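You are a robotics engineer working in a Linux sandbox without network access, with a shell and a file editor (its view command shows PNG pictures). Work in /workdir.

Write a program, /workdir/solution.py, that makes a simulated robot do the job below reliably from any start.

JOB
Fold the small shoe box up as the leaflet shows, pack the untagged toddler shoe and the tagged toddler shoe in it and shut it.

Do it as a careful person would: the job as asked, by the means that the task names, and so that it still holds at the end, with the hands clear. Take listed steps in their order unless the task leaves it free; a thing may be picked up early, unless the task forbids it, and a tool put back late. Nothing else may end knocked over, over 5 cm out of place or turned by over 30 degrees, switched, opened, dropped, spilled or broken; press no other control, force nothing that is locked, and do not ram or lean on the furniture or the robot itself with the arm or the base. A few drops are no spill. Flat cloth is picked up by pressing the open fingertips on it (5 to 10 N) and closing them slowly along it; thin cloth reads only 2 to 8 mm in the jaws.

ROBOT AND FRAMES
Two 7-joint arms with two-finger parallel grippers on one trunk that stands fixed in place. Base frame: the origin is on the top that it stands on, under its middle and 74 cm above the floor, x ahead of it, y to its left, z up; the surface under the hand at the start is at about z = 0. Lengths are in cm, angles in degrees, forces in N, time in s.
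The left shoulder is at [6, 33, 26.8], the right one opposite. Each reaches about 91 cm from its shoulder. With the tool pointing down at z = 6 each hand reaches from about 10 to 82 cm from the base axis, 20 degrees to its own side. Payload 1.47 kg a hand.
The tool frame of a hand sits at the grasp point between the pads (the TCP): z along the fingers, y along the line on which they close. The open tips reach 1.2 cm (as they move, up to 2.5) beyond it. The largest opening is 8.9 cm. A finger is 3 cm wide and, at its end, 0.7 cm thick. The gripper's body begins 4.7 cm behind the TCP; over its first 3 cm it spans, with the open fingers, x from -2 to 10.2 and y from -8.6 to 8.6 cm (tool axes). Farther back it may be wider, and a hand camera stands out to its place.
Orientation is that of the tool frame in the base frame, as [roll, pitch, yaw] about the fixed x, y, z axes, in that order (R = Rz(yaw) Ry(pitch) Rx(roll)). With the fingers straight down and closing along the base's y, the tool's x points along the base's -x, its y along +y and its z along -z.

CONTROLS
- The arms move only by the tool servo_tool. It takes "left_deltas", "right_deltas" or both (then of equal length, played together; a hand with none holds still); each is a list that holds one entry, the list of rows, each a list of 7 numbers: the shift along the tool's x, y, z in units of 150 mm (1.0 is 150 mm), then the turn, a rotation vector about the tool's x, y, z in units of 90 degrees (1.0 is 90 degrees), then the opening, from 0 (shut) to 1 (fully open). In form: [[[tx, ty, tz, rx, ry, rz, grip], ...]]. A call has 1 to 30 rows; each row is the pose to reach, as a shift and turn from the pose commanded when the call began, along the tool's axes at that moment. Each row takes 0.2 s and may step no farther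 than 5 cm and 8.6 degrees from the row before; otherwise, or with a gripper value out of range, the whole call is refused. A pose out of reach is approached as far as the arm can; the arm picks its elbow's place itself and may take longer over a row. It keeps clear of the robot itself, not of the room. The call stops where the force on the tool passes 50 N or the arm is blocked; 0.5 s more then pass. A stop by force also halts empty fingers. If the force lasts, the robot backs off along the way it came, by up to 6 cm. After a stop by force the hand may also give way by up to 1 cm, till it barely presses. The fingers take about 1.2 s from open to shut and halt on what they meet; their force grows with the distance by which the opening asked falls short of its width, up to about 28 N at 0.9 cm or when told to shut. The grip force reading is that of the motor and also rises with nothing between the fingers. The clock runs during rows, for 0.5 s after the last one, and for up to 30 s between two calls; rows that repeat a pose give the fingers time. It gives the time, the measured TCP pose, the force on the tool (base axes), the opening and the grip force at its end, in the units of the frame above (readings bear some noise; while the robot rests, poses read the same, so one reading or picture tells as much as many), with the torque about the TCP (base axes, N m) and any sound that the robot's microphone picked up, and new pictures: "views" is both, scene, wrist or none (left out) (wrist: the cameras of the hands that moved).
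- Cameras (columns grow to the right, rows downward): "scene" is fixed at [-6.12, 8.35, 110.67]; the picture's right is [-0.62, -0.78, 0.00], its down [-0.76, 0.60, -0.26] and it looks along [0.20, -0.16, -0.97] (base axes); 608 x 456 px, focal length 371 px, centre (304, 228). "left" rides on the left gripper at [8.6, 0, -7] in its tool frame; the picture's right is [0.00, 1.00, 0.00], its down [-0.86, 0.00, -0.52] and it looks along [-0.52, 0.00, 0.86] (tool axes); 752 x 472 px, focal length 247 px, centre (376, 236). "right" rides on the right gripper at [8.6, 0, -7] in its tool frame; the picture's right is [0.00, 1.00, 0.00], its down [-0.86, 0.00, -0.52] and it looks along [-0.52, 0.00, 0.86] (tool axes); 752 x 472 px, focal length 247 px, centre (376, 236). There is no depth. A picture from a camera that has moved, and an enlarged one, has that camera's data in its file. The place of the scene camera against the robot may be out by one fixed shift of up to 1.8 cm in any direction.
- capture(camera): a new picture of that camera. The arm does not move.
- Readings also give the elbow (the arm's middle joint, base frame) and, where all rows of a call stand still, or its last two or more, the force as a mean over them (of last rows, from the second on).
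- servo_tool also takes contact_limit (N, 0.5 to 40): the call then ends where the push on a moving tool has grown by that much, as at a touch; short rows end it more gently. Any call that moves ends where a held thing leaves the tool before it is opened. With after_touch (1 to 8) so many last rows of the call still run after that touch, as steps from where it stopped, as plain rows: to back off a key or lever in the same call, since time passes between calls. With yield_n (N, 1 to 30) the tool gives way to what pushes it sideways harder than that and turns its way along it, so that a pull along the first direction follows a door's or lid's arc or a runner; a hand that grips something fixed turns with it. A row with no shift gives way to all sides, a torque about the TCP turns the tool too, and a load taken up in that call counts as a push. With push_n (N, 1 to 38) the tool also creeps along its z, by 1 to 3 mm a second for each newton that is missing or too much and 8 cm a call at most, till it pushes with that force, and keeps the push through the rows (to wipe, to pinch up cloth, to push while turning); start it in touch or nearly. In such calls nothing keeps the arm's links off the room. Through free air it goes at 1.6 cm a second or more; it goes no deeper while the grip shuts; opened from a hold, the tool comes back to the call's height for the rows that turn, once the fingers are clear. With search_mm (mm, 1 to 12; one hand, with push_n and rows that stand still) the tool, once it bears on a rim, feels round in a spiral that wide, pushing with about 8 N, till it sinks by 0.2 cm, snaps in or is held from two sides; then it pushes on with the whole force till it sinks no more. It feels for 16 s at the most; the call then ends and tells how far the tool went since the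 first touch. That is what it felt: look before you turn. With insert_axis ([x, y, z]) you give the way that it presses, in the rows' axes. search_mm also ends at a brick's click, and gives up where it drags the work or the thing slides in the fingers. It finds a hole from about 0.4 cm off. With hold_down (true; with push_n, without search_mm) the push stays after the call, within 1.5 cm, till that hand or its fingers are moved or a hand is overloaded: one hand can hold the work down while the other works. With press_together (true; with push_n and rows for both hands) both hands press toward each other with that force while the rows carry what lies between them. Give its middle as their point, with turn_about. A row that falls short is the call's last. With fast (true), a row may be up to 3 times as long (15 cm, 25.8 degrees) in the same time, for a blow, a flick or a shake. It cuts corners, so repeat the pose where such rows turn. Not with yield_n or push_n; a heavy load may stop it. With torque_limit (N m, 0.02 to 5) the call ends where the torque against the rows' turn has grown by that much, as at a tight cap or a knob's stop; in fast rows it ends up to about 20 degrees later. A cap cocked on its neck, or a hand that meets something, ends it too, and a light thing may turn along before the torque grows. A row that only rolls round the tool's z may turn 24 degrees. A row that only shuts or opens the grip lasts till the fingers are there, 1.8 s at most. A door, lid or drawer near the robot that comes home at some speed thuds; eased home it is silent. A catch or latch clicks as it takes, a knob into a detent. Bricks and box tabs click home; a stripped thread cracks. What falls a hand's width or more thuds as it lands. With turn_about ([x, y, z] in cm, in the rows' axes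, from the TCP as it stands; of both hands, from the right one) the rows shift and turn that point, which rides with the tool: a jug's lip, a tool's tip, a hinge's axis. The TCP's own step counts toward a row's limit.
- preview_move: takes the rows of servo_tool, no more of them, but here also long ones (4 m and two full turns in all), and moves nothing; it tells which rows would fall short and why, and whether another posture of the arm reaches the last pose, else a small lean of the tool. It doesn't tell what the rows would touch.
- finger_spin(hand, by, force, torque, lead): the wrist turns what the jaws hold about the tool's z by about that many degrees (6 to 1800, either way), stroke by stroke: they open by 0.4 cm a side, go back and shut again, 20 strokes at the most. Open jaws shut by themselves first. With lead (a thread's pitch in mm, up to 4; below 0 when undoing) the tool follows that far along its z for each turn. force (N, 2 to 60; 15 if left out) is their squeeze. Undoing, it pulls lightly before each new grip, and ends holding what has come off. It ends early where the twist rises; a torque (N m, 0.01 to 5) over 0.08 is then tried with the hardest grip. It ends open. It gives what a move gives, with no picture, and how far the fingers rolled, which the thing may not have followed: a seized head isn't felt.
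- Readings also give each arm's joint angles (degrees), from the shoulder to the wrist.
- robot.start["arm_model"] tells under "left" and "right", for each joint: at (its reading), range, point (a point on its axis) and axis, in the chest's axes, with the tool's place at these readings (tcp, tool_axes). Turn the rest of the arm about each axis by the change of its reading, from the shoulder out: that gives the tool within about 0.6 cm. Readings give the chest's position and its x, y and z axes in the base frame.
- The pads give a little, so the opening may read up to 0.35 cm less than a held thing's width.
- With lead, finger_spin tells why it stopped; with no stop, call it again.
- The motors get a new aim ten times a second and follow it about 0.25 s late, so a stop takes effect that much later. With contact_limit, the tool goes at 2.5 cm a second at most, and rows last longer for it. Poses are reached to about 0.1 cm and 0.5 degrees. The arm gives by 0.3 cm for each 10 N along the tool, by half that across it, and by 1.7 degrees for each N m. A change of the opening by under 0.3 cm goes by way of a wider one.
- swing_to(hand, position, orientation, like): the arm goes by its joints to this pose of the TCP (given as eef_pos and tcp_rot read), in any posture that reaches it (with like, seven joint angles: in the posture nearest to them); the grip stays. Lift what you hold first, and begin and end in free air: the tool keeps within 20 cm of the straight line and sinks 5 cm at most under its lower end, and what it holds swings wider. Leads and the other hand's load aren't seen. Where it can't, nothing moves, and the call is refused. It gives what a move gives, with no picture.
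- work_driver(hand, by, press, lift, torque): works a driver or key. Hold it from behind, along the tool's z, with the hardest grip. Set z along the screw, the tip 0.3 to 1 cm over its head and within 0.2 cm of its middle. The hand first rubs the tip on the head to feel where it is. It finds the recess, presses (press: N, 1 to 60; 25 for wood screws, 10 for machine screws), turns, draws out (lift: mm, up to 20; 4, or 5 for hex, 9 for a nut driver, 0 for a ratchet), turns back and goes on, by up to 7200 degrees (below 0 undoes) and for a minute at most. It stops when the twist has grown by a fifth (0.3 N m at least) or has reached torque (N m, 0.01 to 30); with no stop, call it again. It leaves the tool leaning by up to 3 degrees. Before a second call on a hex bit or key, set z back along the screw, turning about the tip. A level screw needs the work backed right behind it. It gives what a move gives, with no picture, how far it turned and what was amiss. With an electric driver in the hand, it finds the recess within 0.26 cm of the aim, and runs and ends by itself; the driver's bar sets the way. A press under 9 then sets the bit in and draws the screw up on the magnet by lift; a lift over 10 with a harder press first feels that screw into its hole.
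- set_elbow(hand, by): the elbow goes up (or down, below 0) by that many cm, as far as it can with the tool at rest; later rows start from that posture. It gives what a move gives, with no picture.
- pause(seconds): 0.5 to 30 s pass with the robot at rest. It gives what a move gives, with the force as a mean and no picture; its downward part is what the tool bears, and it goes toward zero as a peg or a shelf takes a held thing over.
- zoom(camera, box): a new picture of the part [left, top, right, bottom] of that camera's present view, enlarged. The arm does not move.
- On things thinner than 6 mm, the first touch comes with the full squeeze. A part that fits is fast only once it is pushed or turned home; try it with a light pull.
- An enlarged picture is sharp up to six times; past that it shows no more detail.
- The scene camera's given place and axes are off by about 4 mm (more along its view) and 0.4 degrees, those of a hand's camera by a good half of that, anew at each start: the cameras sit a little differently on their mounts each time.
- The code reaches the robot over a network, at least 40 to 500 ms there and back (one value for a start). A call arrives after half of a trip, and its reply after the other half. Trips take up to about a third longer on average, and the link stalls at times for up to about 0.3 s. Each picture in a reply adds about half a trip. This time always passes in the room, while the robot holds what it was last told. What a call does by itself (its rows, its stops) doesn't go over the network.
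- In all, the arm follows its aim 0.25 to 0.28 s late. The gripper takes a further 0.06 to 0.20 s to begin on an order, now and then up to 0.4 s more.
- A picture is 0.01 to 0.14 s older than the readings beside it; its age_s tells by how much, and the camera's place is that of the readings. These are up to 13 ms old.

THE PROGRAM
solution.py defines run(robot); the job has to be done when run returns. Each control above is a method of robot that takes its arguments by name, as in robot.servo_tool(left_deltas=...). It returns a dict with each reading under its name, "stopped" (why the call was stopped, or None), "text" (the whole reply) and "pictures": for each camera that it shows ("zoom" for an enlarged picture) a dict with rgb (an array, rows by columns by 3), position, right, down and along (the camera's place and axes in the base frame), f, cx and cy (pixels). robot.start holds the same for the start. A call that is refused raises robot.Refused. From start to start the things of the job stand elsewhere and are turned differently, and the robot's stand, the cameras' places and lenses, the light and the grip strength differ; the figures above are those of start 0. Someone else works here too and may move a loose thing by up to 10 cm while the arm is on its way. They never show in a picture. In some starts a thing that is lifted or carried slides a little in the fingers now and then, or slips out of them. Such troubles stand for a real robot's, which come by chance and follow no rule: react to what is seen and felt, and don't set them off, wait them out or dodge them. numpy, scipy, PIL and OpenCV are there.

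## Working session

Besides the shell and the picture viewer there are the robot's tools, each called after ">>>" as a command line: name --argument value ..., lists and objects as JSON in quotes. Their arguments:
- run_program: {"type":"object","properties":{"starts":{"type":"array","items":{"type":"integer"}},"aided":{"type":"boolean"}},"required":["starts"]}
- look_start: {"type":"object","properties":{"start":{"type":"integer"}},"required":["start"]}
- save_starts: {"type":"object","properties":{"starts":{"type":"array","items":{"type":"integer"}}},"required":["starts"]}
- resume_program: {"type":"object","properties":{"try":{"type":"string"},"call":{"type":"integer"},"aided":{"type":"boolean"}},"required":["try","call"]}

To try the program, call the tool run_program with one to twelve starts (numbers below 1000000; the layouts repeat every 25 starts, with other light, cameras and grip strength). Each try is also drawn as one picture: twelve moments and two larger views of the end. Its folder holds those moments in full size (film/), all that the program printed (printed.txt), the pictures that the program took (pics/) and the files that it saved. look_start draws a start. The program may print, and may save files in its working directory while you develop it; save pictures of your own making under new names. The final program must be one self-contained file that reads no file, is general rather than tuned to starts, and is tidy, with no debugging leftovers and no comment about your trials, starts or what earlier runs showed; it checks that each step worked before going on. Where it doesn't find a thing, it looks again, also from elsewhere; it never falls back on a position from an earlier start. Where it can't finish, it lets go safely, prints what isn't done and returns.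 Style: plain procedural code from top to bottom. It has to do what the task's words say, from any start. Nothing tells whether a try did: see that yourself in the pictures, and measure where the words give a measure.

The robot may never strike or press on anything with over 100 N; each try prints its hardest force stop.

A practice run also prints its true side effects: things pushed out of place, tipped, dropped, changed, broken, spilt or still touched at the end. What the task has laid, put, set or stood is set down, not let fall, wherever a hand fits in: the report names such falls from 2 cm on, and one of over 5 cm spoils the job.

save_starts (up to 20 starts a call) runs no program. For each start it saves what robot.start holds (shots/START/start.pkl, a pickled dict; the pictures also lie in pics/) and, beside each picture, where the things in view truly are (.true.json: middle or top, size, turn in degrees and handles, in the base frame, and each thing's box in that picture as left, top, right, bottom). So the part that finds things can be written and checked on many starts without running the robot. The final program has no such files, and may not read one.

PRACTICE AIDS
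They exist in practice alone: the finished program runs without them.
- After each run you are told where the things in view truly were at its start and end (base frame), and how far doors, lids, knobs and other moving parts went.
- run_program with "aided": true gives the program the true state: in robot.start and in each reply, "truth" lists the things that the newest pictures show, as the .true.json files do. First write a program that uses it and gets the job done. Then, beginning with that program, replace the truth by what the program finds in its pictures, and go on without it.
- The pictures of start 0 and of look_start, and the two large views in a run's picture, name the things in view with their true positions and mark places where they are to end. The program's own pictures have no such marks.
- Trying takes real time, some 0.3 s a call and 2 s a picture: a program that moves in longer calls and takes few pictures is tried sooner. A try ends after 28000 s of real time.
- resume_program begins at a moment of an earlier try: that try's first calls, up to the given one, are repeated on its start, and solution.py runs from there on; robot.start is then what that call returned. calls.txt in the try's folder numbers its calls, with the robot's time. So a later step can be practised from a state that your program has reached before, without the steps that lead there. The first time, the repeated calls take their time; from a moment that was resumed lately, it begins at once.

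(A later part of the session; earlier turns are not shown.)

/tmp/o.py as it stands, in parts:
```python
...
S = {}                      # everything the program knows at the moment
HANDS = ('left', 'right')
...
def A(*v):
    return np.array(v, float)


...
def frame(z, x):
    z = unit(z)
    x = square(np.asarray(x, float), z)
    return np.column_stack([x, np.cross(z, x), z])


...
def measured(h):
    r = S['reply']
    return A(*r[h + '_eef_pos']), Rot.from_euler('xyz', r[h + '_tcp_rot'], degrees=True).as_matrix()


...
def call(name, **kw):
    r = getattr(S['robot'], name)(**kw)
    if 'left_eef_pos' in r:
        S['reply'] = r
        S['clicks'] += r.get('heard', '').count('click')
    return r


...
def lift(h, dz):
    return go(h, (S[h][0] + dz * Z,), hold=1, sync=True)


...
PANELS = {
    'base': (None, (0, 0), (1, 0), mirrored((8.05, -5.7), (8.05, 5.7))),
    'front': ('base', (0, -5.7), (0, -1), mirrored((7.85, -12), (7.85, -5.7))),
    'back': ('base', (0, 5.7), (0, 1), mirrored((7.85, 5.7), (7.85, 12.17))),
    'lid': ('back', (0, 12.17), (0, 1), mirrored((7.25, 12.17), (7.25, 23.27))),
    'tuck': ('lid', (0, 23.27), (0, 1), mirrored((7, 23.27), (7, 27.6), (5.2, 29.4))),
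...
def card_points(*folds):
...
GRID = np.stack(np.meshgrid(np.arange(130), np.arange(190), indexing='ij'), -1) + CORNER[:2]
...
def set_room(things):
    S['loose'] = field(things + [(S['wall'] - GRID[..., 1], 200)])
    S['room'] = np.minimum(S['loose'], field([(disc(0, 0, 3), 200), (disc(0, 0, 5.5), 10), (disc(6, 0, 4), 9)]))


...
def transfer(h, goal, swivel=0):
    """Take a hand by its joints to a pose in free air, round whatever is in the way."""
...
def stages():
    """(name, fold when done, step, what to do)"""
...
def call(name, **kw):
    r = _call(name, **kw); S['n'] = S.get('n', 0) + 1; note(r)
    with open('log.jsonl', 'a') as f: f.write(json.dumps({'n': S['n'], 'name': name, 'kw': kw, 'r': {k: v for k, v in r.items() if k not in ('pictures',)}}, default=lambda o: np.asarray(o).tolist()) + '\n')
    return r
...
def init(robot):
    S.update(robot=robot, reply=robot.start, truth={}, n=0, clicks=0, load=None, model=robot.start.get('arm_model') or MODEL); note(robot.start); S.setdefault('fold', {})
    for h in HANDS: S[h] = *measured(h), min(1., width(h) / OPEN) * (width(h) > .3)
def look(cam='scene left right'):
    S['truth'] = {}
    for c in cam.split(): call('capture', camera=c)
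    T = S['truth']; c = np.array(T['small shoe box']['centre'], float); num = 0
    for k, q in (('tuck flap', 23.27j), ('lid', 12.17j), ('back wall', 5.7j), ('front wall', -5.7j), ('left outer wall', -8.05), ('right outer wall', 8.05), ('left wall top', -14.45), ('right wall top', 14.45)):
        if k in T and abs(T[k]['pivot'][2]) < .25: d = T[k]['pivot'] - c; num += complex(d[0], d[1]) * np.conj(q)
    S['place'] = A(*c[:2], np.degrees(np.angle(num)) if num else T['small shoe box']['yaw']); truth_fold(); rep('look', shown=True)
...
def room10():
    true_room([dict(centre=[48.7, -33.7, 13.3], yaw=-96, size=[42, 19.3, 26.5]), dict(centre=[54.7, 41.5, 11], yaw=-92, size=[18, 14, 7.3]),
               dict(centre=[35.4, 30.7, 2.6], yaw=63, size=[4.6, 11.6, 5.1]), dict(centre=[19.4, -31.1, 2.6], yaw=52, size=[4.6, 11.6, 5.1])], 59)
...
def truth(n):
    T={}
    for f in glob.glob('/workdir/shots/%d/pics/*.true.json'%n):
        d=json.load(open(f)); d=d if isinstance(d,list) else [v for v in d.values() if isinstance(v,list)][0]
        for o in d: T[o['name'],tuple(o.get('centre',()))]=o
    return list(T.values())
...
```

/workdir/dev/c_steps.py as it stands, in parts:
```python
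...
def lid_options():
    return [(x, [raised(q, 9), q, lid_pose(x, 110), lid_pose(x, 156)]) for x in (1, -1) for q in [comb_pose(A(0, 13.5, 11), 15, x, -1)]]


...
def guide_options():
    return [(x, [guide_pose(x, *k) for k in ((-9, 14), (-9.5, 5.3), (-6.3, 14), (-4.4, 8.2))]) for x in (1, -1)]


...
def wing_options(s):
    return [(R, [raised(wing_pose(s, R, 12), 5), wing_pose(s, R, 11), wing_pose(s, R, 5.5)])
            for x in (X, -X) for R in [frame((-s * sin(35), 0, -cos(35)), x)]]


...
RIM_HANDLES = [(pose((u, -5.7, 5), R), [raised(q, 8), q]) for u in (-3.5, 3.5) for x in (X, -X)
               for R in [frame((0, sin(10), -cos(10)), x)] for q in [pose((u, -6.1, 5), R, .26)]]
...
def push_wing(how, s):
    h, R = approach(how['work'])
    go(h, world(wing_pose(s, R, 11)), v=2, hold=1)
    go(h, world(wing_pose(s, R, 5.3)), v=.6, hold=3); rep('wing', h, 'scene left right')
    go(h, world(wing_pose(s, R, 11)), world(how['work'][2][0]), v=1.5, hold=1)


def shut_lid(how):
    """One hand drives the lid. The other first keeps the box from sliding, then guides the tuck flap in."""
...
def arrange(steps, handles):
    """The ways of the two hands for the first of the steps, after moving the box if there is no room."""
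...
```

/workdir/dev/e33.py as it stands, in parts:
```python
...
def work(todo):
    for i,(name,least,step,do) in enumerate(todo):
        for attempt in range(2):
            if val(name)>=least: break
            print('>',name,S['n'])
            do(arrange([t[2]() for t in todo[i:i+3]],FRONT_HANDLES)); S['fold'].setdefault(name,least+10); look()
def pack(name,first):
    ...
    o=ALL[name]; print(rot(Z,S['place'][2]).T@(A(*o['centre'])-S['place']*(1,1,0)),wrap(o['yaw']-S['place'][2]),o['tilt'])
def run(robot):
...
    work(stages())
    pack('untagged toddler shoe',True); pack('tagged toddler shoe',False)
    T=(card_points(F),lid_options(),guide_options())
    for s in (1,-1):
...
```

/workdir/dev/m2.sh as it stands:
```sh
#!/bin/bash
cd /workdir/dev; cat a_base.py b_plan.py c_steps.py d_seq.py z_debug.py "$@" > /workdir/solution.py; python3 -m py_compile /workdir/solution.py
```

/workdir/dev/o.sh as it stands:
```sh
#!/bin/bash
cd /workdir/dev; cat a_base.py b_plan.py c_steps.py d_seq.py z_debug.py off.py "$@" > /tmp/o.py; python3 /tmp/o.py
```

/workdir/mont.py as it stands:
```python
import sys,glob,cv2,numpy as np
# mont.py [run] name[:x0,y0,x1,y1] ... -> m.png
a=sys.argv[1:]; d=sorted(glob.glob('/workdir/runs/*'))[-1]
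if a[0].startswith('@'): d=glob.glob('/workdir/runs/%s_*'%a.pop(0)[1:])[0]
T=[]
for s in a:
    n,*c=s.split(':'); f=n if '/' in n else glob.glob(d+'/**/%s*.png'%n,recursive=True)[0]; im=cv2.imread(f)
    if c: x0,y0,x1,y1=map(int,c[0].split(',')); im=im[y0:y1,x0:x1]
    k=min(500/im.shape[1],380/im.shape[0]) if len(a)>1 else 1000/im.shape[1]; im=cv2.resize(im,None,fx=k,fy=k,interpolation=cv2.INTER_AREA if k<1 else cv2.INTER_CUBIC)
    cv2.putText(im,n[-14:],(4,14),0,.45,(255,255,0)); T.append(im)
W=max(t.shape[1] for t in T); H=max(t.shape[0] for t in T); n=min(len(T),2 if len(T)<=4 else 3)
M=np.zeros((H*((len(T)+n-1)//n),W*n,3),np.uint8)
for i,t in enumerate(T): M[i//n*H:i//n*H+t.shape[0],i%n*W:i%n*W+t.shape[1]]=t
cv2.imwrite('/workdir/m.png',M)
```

```bash
cd /workdir/dev
python3 - <<'E'
e=open('e30.py').read()
i=e.index('def run(robot)')
e=e[:i]+'''def run(robot):
    init(robot); room10(); F=S['fold']; F.update({k:90 for k in PANELS if 'ear' in k[0] or k[0]=='wing'},tuck=65); look()
    work(stages())
    pack('untagged toddler shoe',True); pack('tagged toddler shoe',False)
    T=(card_points(F),lid_options(),guide_options())
    for s in (1,-1):
        if F['wing',s]<91: push_wing(arrange([(card_points(F),wing_options(s),[]),T],RIM_HANDLES),s); look()
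    shut_lid(arrange([T],RIM_HANDLES)); look(); call('pause',seconds=10); look()
'''
open('e33.py','w').write(e)
E
./m2.sh e33.py; ls ../runs | tail -2
```

```text
053_start10
054_start10
```

>>> resume_program --try "053_start10" --call 464 --aided true

```text
start 10: the program ran to its end; ended at 1300 s after 276 calls; force stops 1, the hardest at 65 N; side effects: none; picture: runs/055_start10/film.png
truly, at the start (base frame, cm): small shoe box middle [17.3, 7.3, 0.1], turned -100.0 degrees; untagged toddler shoe middle [35.4, 30.7, 2.6], turned 63.0 degrees; small shoe box inside top [17.7, 7.3, 0.2], turned -100.0 degrees; tagged toddler shoe middle [19.4, -31.1, 2.6], turned 52.0 degrees; small shoe box tuck flap middle [43.0, 2.8, 0.1], turned to -0.0 degrees (shut 90.0, open 0.0); small shoe box right lid wing middle [33.1, -5.3, 0.1], turned to 0.0 degrees (shut 90.0, open 0.0); small shoe box lid middle [34.7, 4.3, 0.1], turned to -0.0 degrees (shut 90.0, open 0.0); box leaflet middle [48.7, -33.7, 13.3], turned -96.0 degrees; small shoe box right back ear middle [24.1, -4.4, 0.1], turned to 0.0 degrees (shut 90.0, open 0.0); small shoe box left lid wing middle [36.5, 13.7, 0.1], turned to 0.0 degrees (shut 90.0, open 0.0); packed blue carton middle [54.7, 41.5, 11.0], turned -92.0 degrees; small shoe box back wall middle [26.1, 5.8, 0.1], turned to -0.0 degrees (shut 90.0, open 0.0); small shoe box left back ear middle [27.7, 16.0, 0.1], turned to 0.0 degrees (shut 90.0, open 0.0); packed blue carton middle [54.5, 42.0, 3.7], turned -87.0 degrees; small shoe box left inner wall middle [20.5, 25.2, 0.1], turned to 0.0 degrees (shut 90.0, open 0.0); small shoe box right outer wall middle [15.3, -3.8, 0.1], turned to -0.0 degrees (shut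 90.0, open 0.0)
truly, at the end (base frame, cm): small shoe box middle [35.2, 12.8, 0.1], turned 122.0 degrees; small shoe box lid middle [35.0, 12.8, 6.3], turned to 92.7 degrees (shut 90.0, open 0.0); small shoe box right wall top middle [30.9, 19.5, 6.5], turned to 91.8 degrees (shut 90.0, open 0.0); small shoe box left wall top middle [39.4, 6.2, 6.5], turned to 87.4 degrees (shut 90.0, open 0.0); small shoe box back wall middle [30.3, 9.8, 3.3], turned to 89.4 degrees (shut 90.0, open 0.0); small shoe box front wall middle [40.0, 15.9, 3.3], turned to 90.0 degrees (shut 90.0, open 0.0); small shoe box tuck flap middle [39.8, 15.8, 3.2], turned to 86.8 degrees (shut 90.0, open 0.0); small shoe box right inner wall middle [31.1, 19.3, 3.3], turned to 87.5 degrees (shut 90.0, open 0.0); small shoe box left inner wall middle [39.2, 6.4, 3.4], turned to 91.9 degrees (shut 90.0, open 0.0); small shoe box right outer wall middle [30.8, 19.7, 3.3], turned to 89.6 degrees (shut 90.0, open 0.0); small shoe box left outer wall middle [39.5, 6.0, 3.3], turned to 89.6 degrees (shut 90.0, open 0.0); packed blue carton middle [54.7, 41.5, 11.0], turned -92.0 degrees; packed blue carton middle [54.5, 42.0, 3.7], turned -87.0 degrees
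truly, parts that move: small shoe box tuck flap turns from 90 (shut) to 0 (open) degrees: -0 at the start, -0 to 130.2 on the way, 86.8 at the end; small shoe box right lid wing turns from 90 (shut) to 0 (open) degrees: 0 at the start, 0 to 167.5 on the way, 94.7 at the end; small shoe box lid turns from 90 (shut) to 0 (open) degrees: -0 at the start, -15.3 to 93.9 on the way, 92.7 at the end; small shoe box right back ear turns from 90 (shut) to 0 (open) degrees: 0 at the start, 0 to 158 on the way, 89.5 at the end; small shoe box left lid wing turns from 90 (shut) to 0 (open) degrees: 0 at the start, -0.1 to 168.6 on the way, 96.6 at the end; small shoe box back wall turns from 90 (shut) to 0 (open) degrees: -0 at the start, -0.4 to 89.4 on the way, 89.4 at the end; small shoe box left back ear turns from 90 (shut) to 0 (open) degrees: 0 at the start, 0 to 163.7 on the way, 89.5 at the end; small shoe box left inner wall turns from 90 (shut) to 0 (open) degrees: 0 at the start, -0.1 to 153.8 on the way, 91.9 at the end
 3 look bw=85 fw=85 lbe=92 llw=97 lid=-5 rbe=90 rfe=90 riw=86 rlw=95 row=90 rwt=94 tf=60 box[34.7, 11.5, 0.1] 113.0
> ('inner', -1) 3
route -99.0 > 2.0 [array([34., 12., 70.])]
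 18 look fw=89 lfe=90 box[34.0, 12.0, 0.1] 70.0
margin [3.] ('right', 0) ('left', 0)
 48 look liw=88 lwt=3
> ('outer', -1) 48
margin [3.] ('right', 0) ('left', 0)
 74 look liw=44 low=40 lwt=1
> ('top', -1) 74
route 0.5 > 0.5 [array([34., 12., 70.])]
margin [0.46] ('right', 0) ('left', 0)
101 pressed -0.4 clicks 2 p[-7.58 1.69 1.26] F[-6.1 3.6 24.8] w0.61 lbe=90 liw=92 llw=93 low=90 lwt=89 riw=87 box[34.6, 12.1, 0.2] 70.0
111 look llw=90 rwt=92
pick margin 3.0
margin [3.] ('left', 0)
left [-0.  0. -1.] [1. 0. 0.]
held 3.09
weight [-0.57 -0.57 -0.79] 3.09
130 in p[2.53 2.17 3.85] F[1.2 0.3 3.7] w3.09
130 set p[2.53 2.17 3.85] F[1.2 0.3 3.7] w3.09 
133 open p[2.53 2.17 3.89] F[ 0.1 -0.  0.1] w3.76 
140 look 
[0.16 2.73 2.8 ] 79.4129675744228 0
pick margin 0.3921022328313164
margin [3.] ('right', 0)
right [-0.31  0.   -0.95] [ 0.95  0.   -0.31]
held 3.09
weight [ 0.3   0.02 -0.73] 3.09
161 set p[-2.57 -2.11 3.47] F[-0.4 0.1 0.3] w3.04 llw=84 box[34.2, 11.9, 0.1] 67.0
164 open p[-2.59 -2.1  3.52] F[-0.  0.4 0.3] w3.77 llw=82 box[34.5, 11.8, 0.1] 68.0
171 look llw=78
[ 0.29 -2.36  2.8 ] -87.26077779097655 0
margin [3.] ('left', 0)
181 wing p[-6.45 3.36 12.83] F[-0.2 -0.2 0. ] w0.02 llw=120
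188 look llw=97
route -99.0 > 2.0 [array([ 34.,  12., 120.])]
200 look box[34.0, 12.0, 0.1] 122.0
margin [2.7] ('right', 0) ('left', 0)
215 100 p[ 0.11 6.85 11.54] F[-0.  1.1 0.3] w4.48 lid=11 box[34.3, 12.3, 0.1] 122.0
219 130 p[ 0.08 4.3 10.3 ] F[0.1 0.7 1.9] w4.48 bw=88 lid=35
224 143 p[0.01 3.47 9.42] F[0.1 0.8 1.5] w4.48 lid=49
229 bent p[ 0.06 -5.65 8.6 ] F[-0.2 -4.2 0.2] w4.49 lid=50 tf=114
233 148 p[0.07 3.41 9.24] F[-0.2 6.9 4.9] w4.48 lid=53
237 low p[ 0.05 -5.88 7.72] F[ 0.4 -0.9 0.9] w4.49 lid=57
241 157 p[0.08 2.77 8.46] F[-1.1 2.3 3.7] w4.48 lid=65
245 free p[0.08 2.76 8.38] F[0.9 0.4 1.5] w4.48 tf=103
250 165 p[0.07 1.1 8.39] F[-0.1 0.4 1.1] w4.48 lid=72 tf=101 box[35.1, 12.8, 0.1] 122.0
253 172 p[0.05 0.84 7.52] F[ 0.1 -0.6 1.3] w4.48 lid=82 tf=96
256 177 p[0.06 0.82 6.93] F[ 0. -0.6 1.1] w4.48 lid=88 tf=91
259 180 p[0.05 0.82 6.6 ] F[-0.3 0.1 1.5] w4.48 lid=92 tf=88
262 183 p[0.07 0.8 6.51] F[-0.9 1.9 6.7] w4.48 lid=94 tf=86
265 186 p[0.1 0.67 6.5 ] F[-2.1 3.1 12.4] w4.57 
272 look 
276 look
```

```bash
cd /workdir
ls -la --time-style=full-iso runs/055_start10/ | head; ls -la --time-style=full-iso runs/053_start10/pics | sed -n '4p;$p'; stat -c %y solution.py; ls runs/055_start10/pics | grep png | tail -22 | tr '\n' ' '; L=$(ls runs/055_start10/pics | grep png | tail -2 | sed 's/.png//'); python3 mont.py $L; cat runs/055_start10/pics/$(ls runs/055_start10/pics | grep json | tail -1)
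```

```text
total 2824
drwxr-xr-x  4 agent agent    4096 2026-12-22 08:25:50.005607237 +0000 .
drwxr-xr-x 56 agent agent    4096 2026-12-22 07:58:03.305566202 +0000 ..
-rw-r--r--  1 agent agent   16275 1970-01-01 00:00:00.000000000 +0000 calls.txt
drwxr-xr-x  2 agent agent    4096 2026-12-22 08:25:49.885607235 +0000 film
-rw-r--r--  1 agent agent 1520870 1970-01-01 00:00:00.000000000 +0000 film.png
-rw-r--r--  1 agent agent 1274861 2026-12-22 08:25:19.917606497 +0000 log.jsonl
drwxr-xr-x  2 agent agent    4096 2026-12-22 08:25:19.898480870 +0000 pics
-rw-r--r--  1 agent agent    2405 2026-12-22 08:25:19.921606497 +0000 printed.txt
-rw-r--r--  1 agent agent   45157 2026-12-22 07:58:03.318712053 +0000 solution.py
-rw-r--r-- 1 agent agent    196 1970-01-01 00:00:00.000000000 +0000 057_right.json
-rw-r--r-- 1 agent agent 387640 1970-01-01 00:00:00.000000000 +0000 777_right.png
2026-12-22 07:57:45.765565770 +0000
764_right.png 766_scene.png 767_left.png 768_right.png 771_scene.png 772_right.png 774_scene.png 775_right.png 777_scene.png 778_right.png 780_scene.png 781_right.png 783_scene.png 784_right.png 786_scene.png 787_right.png 790_scene.png 791_left.png 792_right.png 794_scene.png 795_left.png 796_right.png {"position": [26.08, 7.28, 25.19], "right": [-0.5342, 0.8453, 0.0029], "down": [0.7261, 0.4572, 0.5135], "along": [0.4329, 0.2765, -0.8581], "f": 246.6, "cx": 376.0, "cy": 236.0, "age_s": 0.044}
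```

View /workdir/m.png

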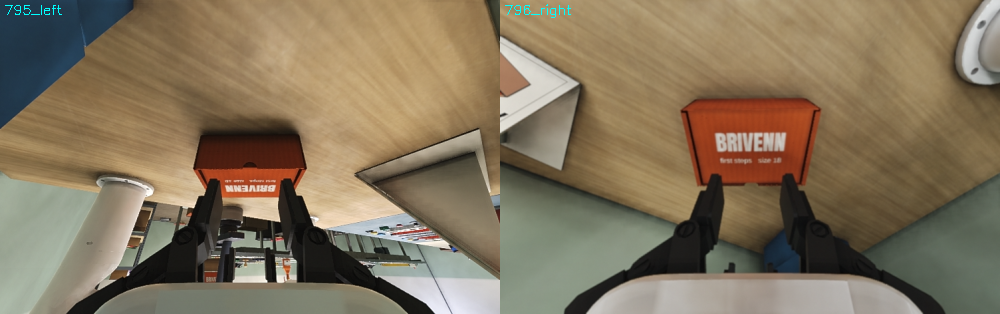

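```bash
cd /workdir/runs; for d in *; do s=$(stat -c %Y $d/solution.py 2>/dev/null); e=$(stat -c %Y $d); n=$(wc -l < $d/calls.txt); p=$(ls $d/pics | grep -c png); echo $d start $(date -u -d @$s +%H:%M:%S) dur $((e-s)) calls $n pics $p simt $(tail -1 $d/calls.txt | cut -d' ' -f2); done | tail -42; nproc; uptime
```

```text
014_start1 start 23:51:44 dur 160 calls 46 pics 18 simt 89.0
015_start1 start 23:58:53 dur 132 calls 46 pics 12 simt 73.7
016_start1 start 00:10:21 dur 33 calls 14 pics 9 simt 25.6
017_start0 start 00:13:31 dur 220 calls 48 pics 10 simt 125.5
018_start0 start 00:17:56 dur 100 calls 17 pics 4 simt 44.1
019_start0 start 00:20:30 dur 205 calls 49 pics 10 simt 127.5
020_start0 start 00:24:47 dur 266 calls 75 pics 9 simt 184.9
021_start0 start 00:29:42 dur 56 calls 62 pics 5 simt 153.1
022_start10 start 00:36:15 dur 62 calls 39 pics 16 simt 42.2
023_start10 start 00:38:12 dur 108 calls 46 pics 16 simt 62.7
024_start10 start 01:01:48 dur 233 calls 101 pics 18 simt 152.7
025_start10 start 01:07:21 dur 197 calls 104 pics 20 simt 146.3
026_start10 start 01:13:17 dur 262 calls 145 pics 19 simt 228.9
027_start10 start 01:18:42 dur 274 calls 197 pics 11 simt 330.2
028_start10 start 01:27:00 dur 67 calls 128 pics 2 simt 207.2
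029_start10 start 01:28:50 dur 264 calls 365 pics 3 simt 217.3
030_start10 start 01:39:32 dur 59 calls 129 pics 2 simt 212.5
031_start10 start 01:41:58 dur 531 calls 275 pics 31 simt 474.3
032_start10 start 01:52:46 dur 398 calls 300 pics 10 simt 503.3
033_start10 start 02:00:57 dur 600 calls 271 pics 38 simt 496.0
034_start10 start 02:13:43 dur 577 calls 273 pics 3 simt 497.7
035_start10 start 02:24:00 dur 337 calls 377 pics 34 simt 668.0
036_start10 start 02:32:14 dur 251 calls 398 pics 16 simt 680.3
037_start10 start 02:37:16 dur 91 calls 405 pics 20 simt 686.8
038_start10 start 02:48:02 dur 939 calls 381 pics 80 simt 625.4
039_start10 start 03:05:03 dur 788 calls 329 pics 62 simt 546.9
040_start10 start 03:22:13 dur 746 calls 312 pics 36 simt 556.6
041_start10 start 03:41:48 dur 1407 calls 576 pics 85 simt 1041.8
042_start10 start 04:15:17 dur 1342 calls 620 pics 55 simt 1115.7
043_start10 start 04:39:13 dur 369 calls 504 pics 23 simt 918.4
044_start10 start 04:46:39 dur 441 calls 537 pics 26 simt 942.8
045_start10 start 04:54:35 dur 147 calls 537 pics 26 simt 942.8
046_start10 start 04:57:36 dur 149 calls 536 pics 25 simt 943.6
047_start10 start 05:00:53 dur 146 calls 533 pics 23 simt 946.0
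048_start10 start 05:04:27 dur 1006 calls 746 pics 57 simt 1357.9
049_start10 start 05:21:55 dur 1064 calls 840 pics 9 simt 1496.7
050_start10 start 05:43:21 dur 1200 calls 828 pics 82 simt 1499.7
051_start10 start 06:09:30 dur 1291 calls 891 pics 110 simt 1573.6
052_start10 start 06:32:28 dur 367 calls 503 pics 61 simt 880.9
053_start10 start 06:39:37 dur 1893 calls 730 pics 149 simt 1276.6
054_start10 start 07:15:17 dur 1381 calls 630 pics 4 simt 1160.2
055_start10 start 07:58:03 dur 1667 calls 740 pics 85 simt 1299.4
2
 08:26:47 up  9:46,  0 users,  load average: 0.02, 0.05, 0.01
```

```bash
cd /workdir
python3 - <<'E'
import json,collections,numpy as np
L=[json.loads(l) for l in open('/workdir/runs/053_start10/log.jsonl')]
t=None; T=collections.Counter(); N=collections.Counter(); rows=0; big=[]
for l in L:
    r=l['r']
    if 't' not in r: continue
    if t is not None:
        d=r['t']-t; k=l['name']
        if k=='servo_tool':
            n=len([v for kk,v in l['kw'].items() if 'delt' in kk][0][0]); rows+=n; ex=d-.2*n; T['rows']+=.2*n; T['servo overhead']+=min(ex,1); T['servo extra']+=max(ex-1,0); N[k]+=1
        else: T[k]+=min(d,3); T[k+' extra']+=max(d-3,0); N[k]+=1
    t=r['t']
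print({k:round(v) for k,v in T.items()},N,rows)
E
cd dev; cat > t8.py <<'E'
for n in range(13):
    T=truth(n); print(n,*sorted({'%s(%.0f,%.0f|%.0f)'%(o['name'].replace('toddler ','').replace('small shoe ','').replace('packed blue ',''),*o['centre'][:2],o.get('yaw',0)) for o in T if 'centre' in o and 'now' not in o and 'goal' not in o['name'] and 'inside' not in o['name']}))
E
./o.sh t8.py; cd ..; python3 - <<'E'
import cv2,numpy as np,glob
T=[]
for n in (0,1,2,3,4,5,6,8,9,11,12,7):
    import pickle
    s=pickle.load(open('shots/%d/start.pkl'%n,'rb')); h='left' if abs(s['left_eef_pos'][1])<abs(s['right_eef_pos'][1]) else 'right'
    im=cv2.resize(s['pictures'][h]['rgb'][...,::-1],(376,236),interpolation=cv2.INTER_AREA); cv2.putText(im,str(n),(4,14),0,.5,(255,255,0)); T.append(im)
cv2.imwrite('m.png',np.vstack([np.hstack(T[i:i+3]) for i in range(0,12,3)]))
E
```

```text
{'swing_to': 275, 'swing_to extra': 78, 'rows': 523, 'servo overhead': 277, 'servo extra': 46, 'pause': 3, 'pause extra': 8} Counter({'servo_tool': 397, 'swing_to': 137, 'pause': 1}) 2614
0 box(18,-10|-92) carton(55,32|-92) cell lid(22,-94|-90) heel light(16,-94|-95) shank(6,-99|-98) tagged shoe(21,-38|142) untagged shoe(8,19|142)
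1 box leaflet(49,-28|-102) box(24,5|169) carton(55,42|-92) tagged shoe(25,-43|-26) untagged shoe(25,33|138)
2 box leaflet(51,-11|-90) box(12,18|-84) tagged shoe(25,-13|45) untagged shoe(17,43|-82)
3 box leaflet(44,-17|-95) box(1,16|-82) carton(50,56|-92) carton(50,57|-87) tagged shoe(19,-9|171) untagged shoe(29,31|81)
4 box leaflet(47,-22|-82) box(17,14|-93) carton(54,52|-87) carton(55,52|-92) tagged shoe(19,-21|3) untagged shoe(26,32|121)
5 box leaflet(46,-10|-89) box(2,17|-93) tagged shoe(21,-10|-58) untagged shoe(16,46|-124)
6 box leaflet(44,-16|-94) box(5,18|-88) tagged shoe(16,-16|32) untagged shoe(10,53|152)
7 box leaflet(52,-24|-88) box(19,17|-67) tagged shoe(19,-25|-107) untagged shoe(21,40|66)
8 box leaflet(48,-44|-86) box(11,-14|-88) carton(55,32|-92) cell lid(22,-94|-90) cell rest(29,-94|-90) heel light(16,-94|-95) shank(6,-99|-98) tagged shoe(21,-38|-67) untagged shoe(18,14|-162)
9 box leaflet(48,-26|-99) box(13,13|-89) carton(54,52|-87) carton(55,52|-92) tagged shoe(28,-21|-153) untagged shoe(26,28|92)
10 box leaflet(49,-34|-96) box(17,7|-100) carton(54,42|-87) carton(55,42|-92) tagged shoe(19,-31|52) untagged shoe(35,31|63)
11 box leaflet(47,-16|-85) box(12,14|-78) tagged shoe(20,-16|-92) untagged shoe(17,48|135)
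12 box(17,-13|-71) heel light(16,-94|-95) tagged shoe(22,-37|128) untagged shoe(18,17|-76)
```

View /workdir/m.png

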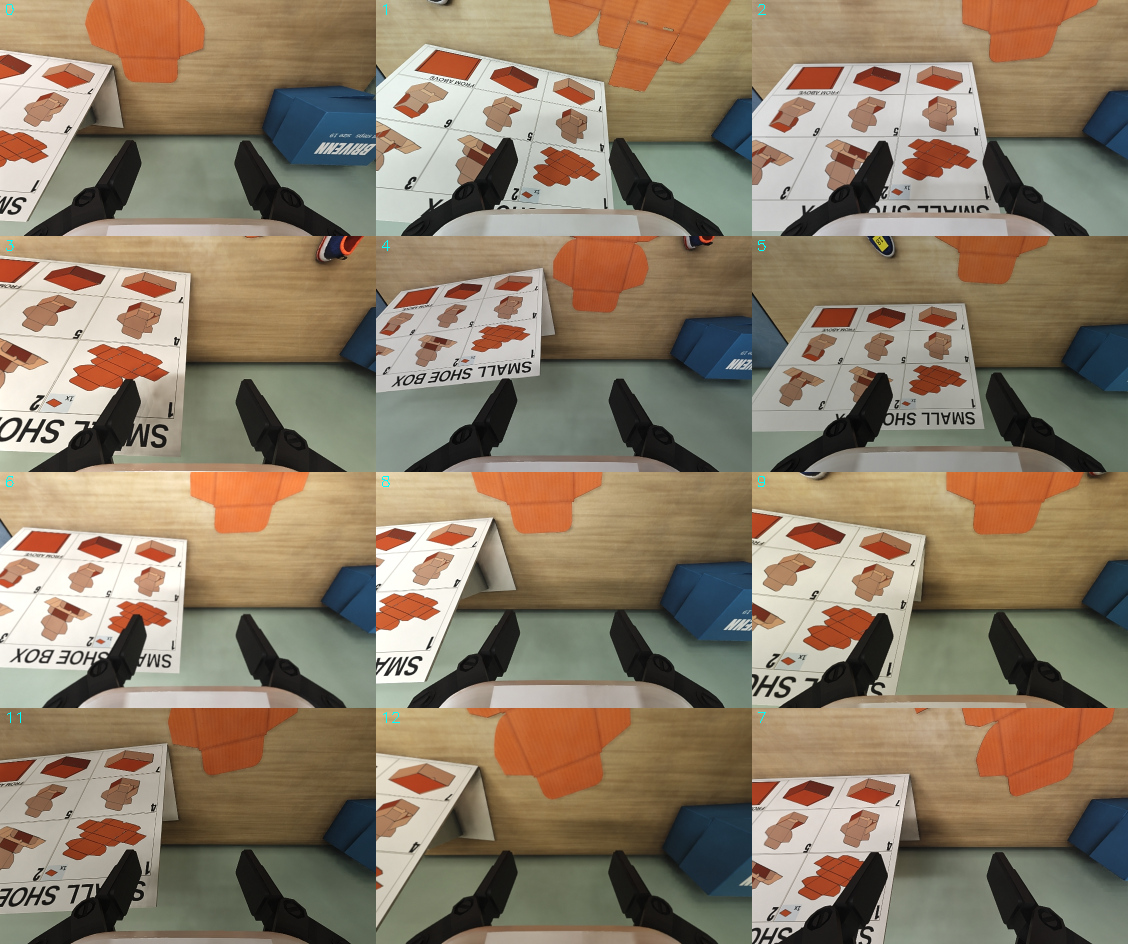

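```bash
cd /workdir/dev; cat > e34.py <<'E'
import time
def run(robot):
    t0=time.time(); init(robot); S['place']=A(0,0,0)
    S['wall'] = max(49, measured('left')[0][1] + 8)
    set_room([(32 - GRID[..., 0], 27), (60.5 - GRID[..., 0], 200)])
    for h in HANDS:
        if S[h][0][0] > 24:
            lift(h, 38 - S[h][0][2])
    for h, x, y, way in (('left', 32, 30, X), ('right', 26, -10, -X), ('right', 33, -14, X), ('right', 30, -40, X), ('left', 26, 10, -X), ('left', 33, 12, X)):
        transfer(h, (A(x, y, 40), frame(-Z, way), 1))
        call('capture', camera=h)
    print('wall clock', t0, time.time(), 'sim', S['reply']['t'])
E
./m2.sh e34.py
```

```text
(no output)
```

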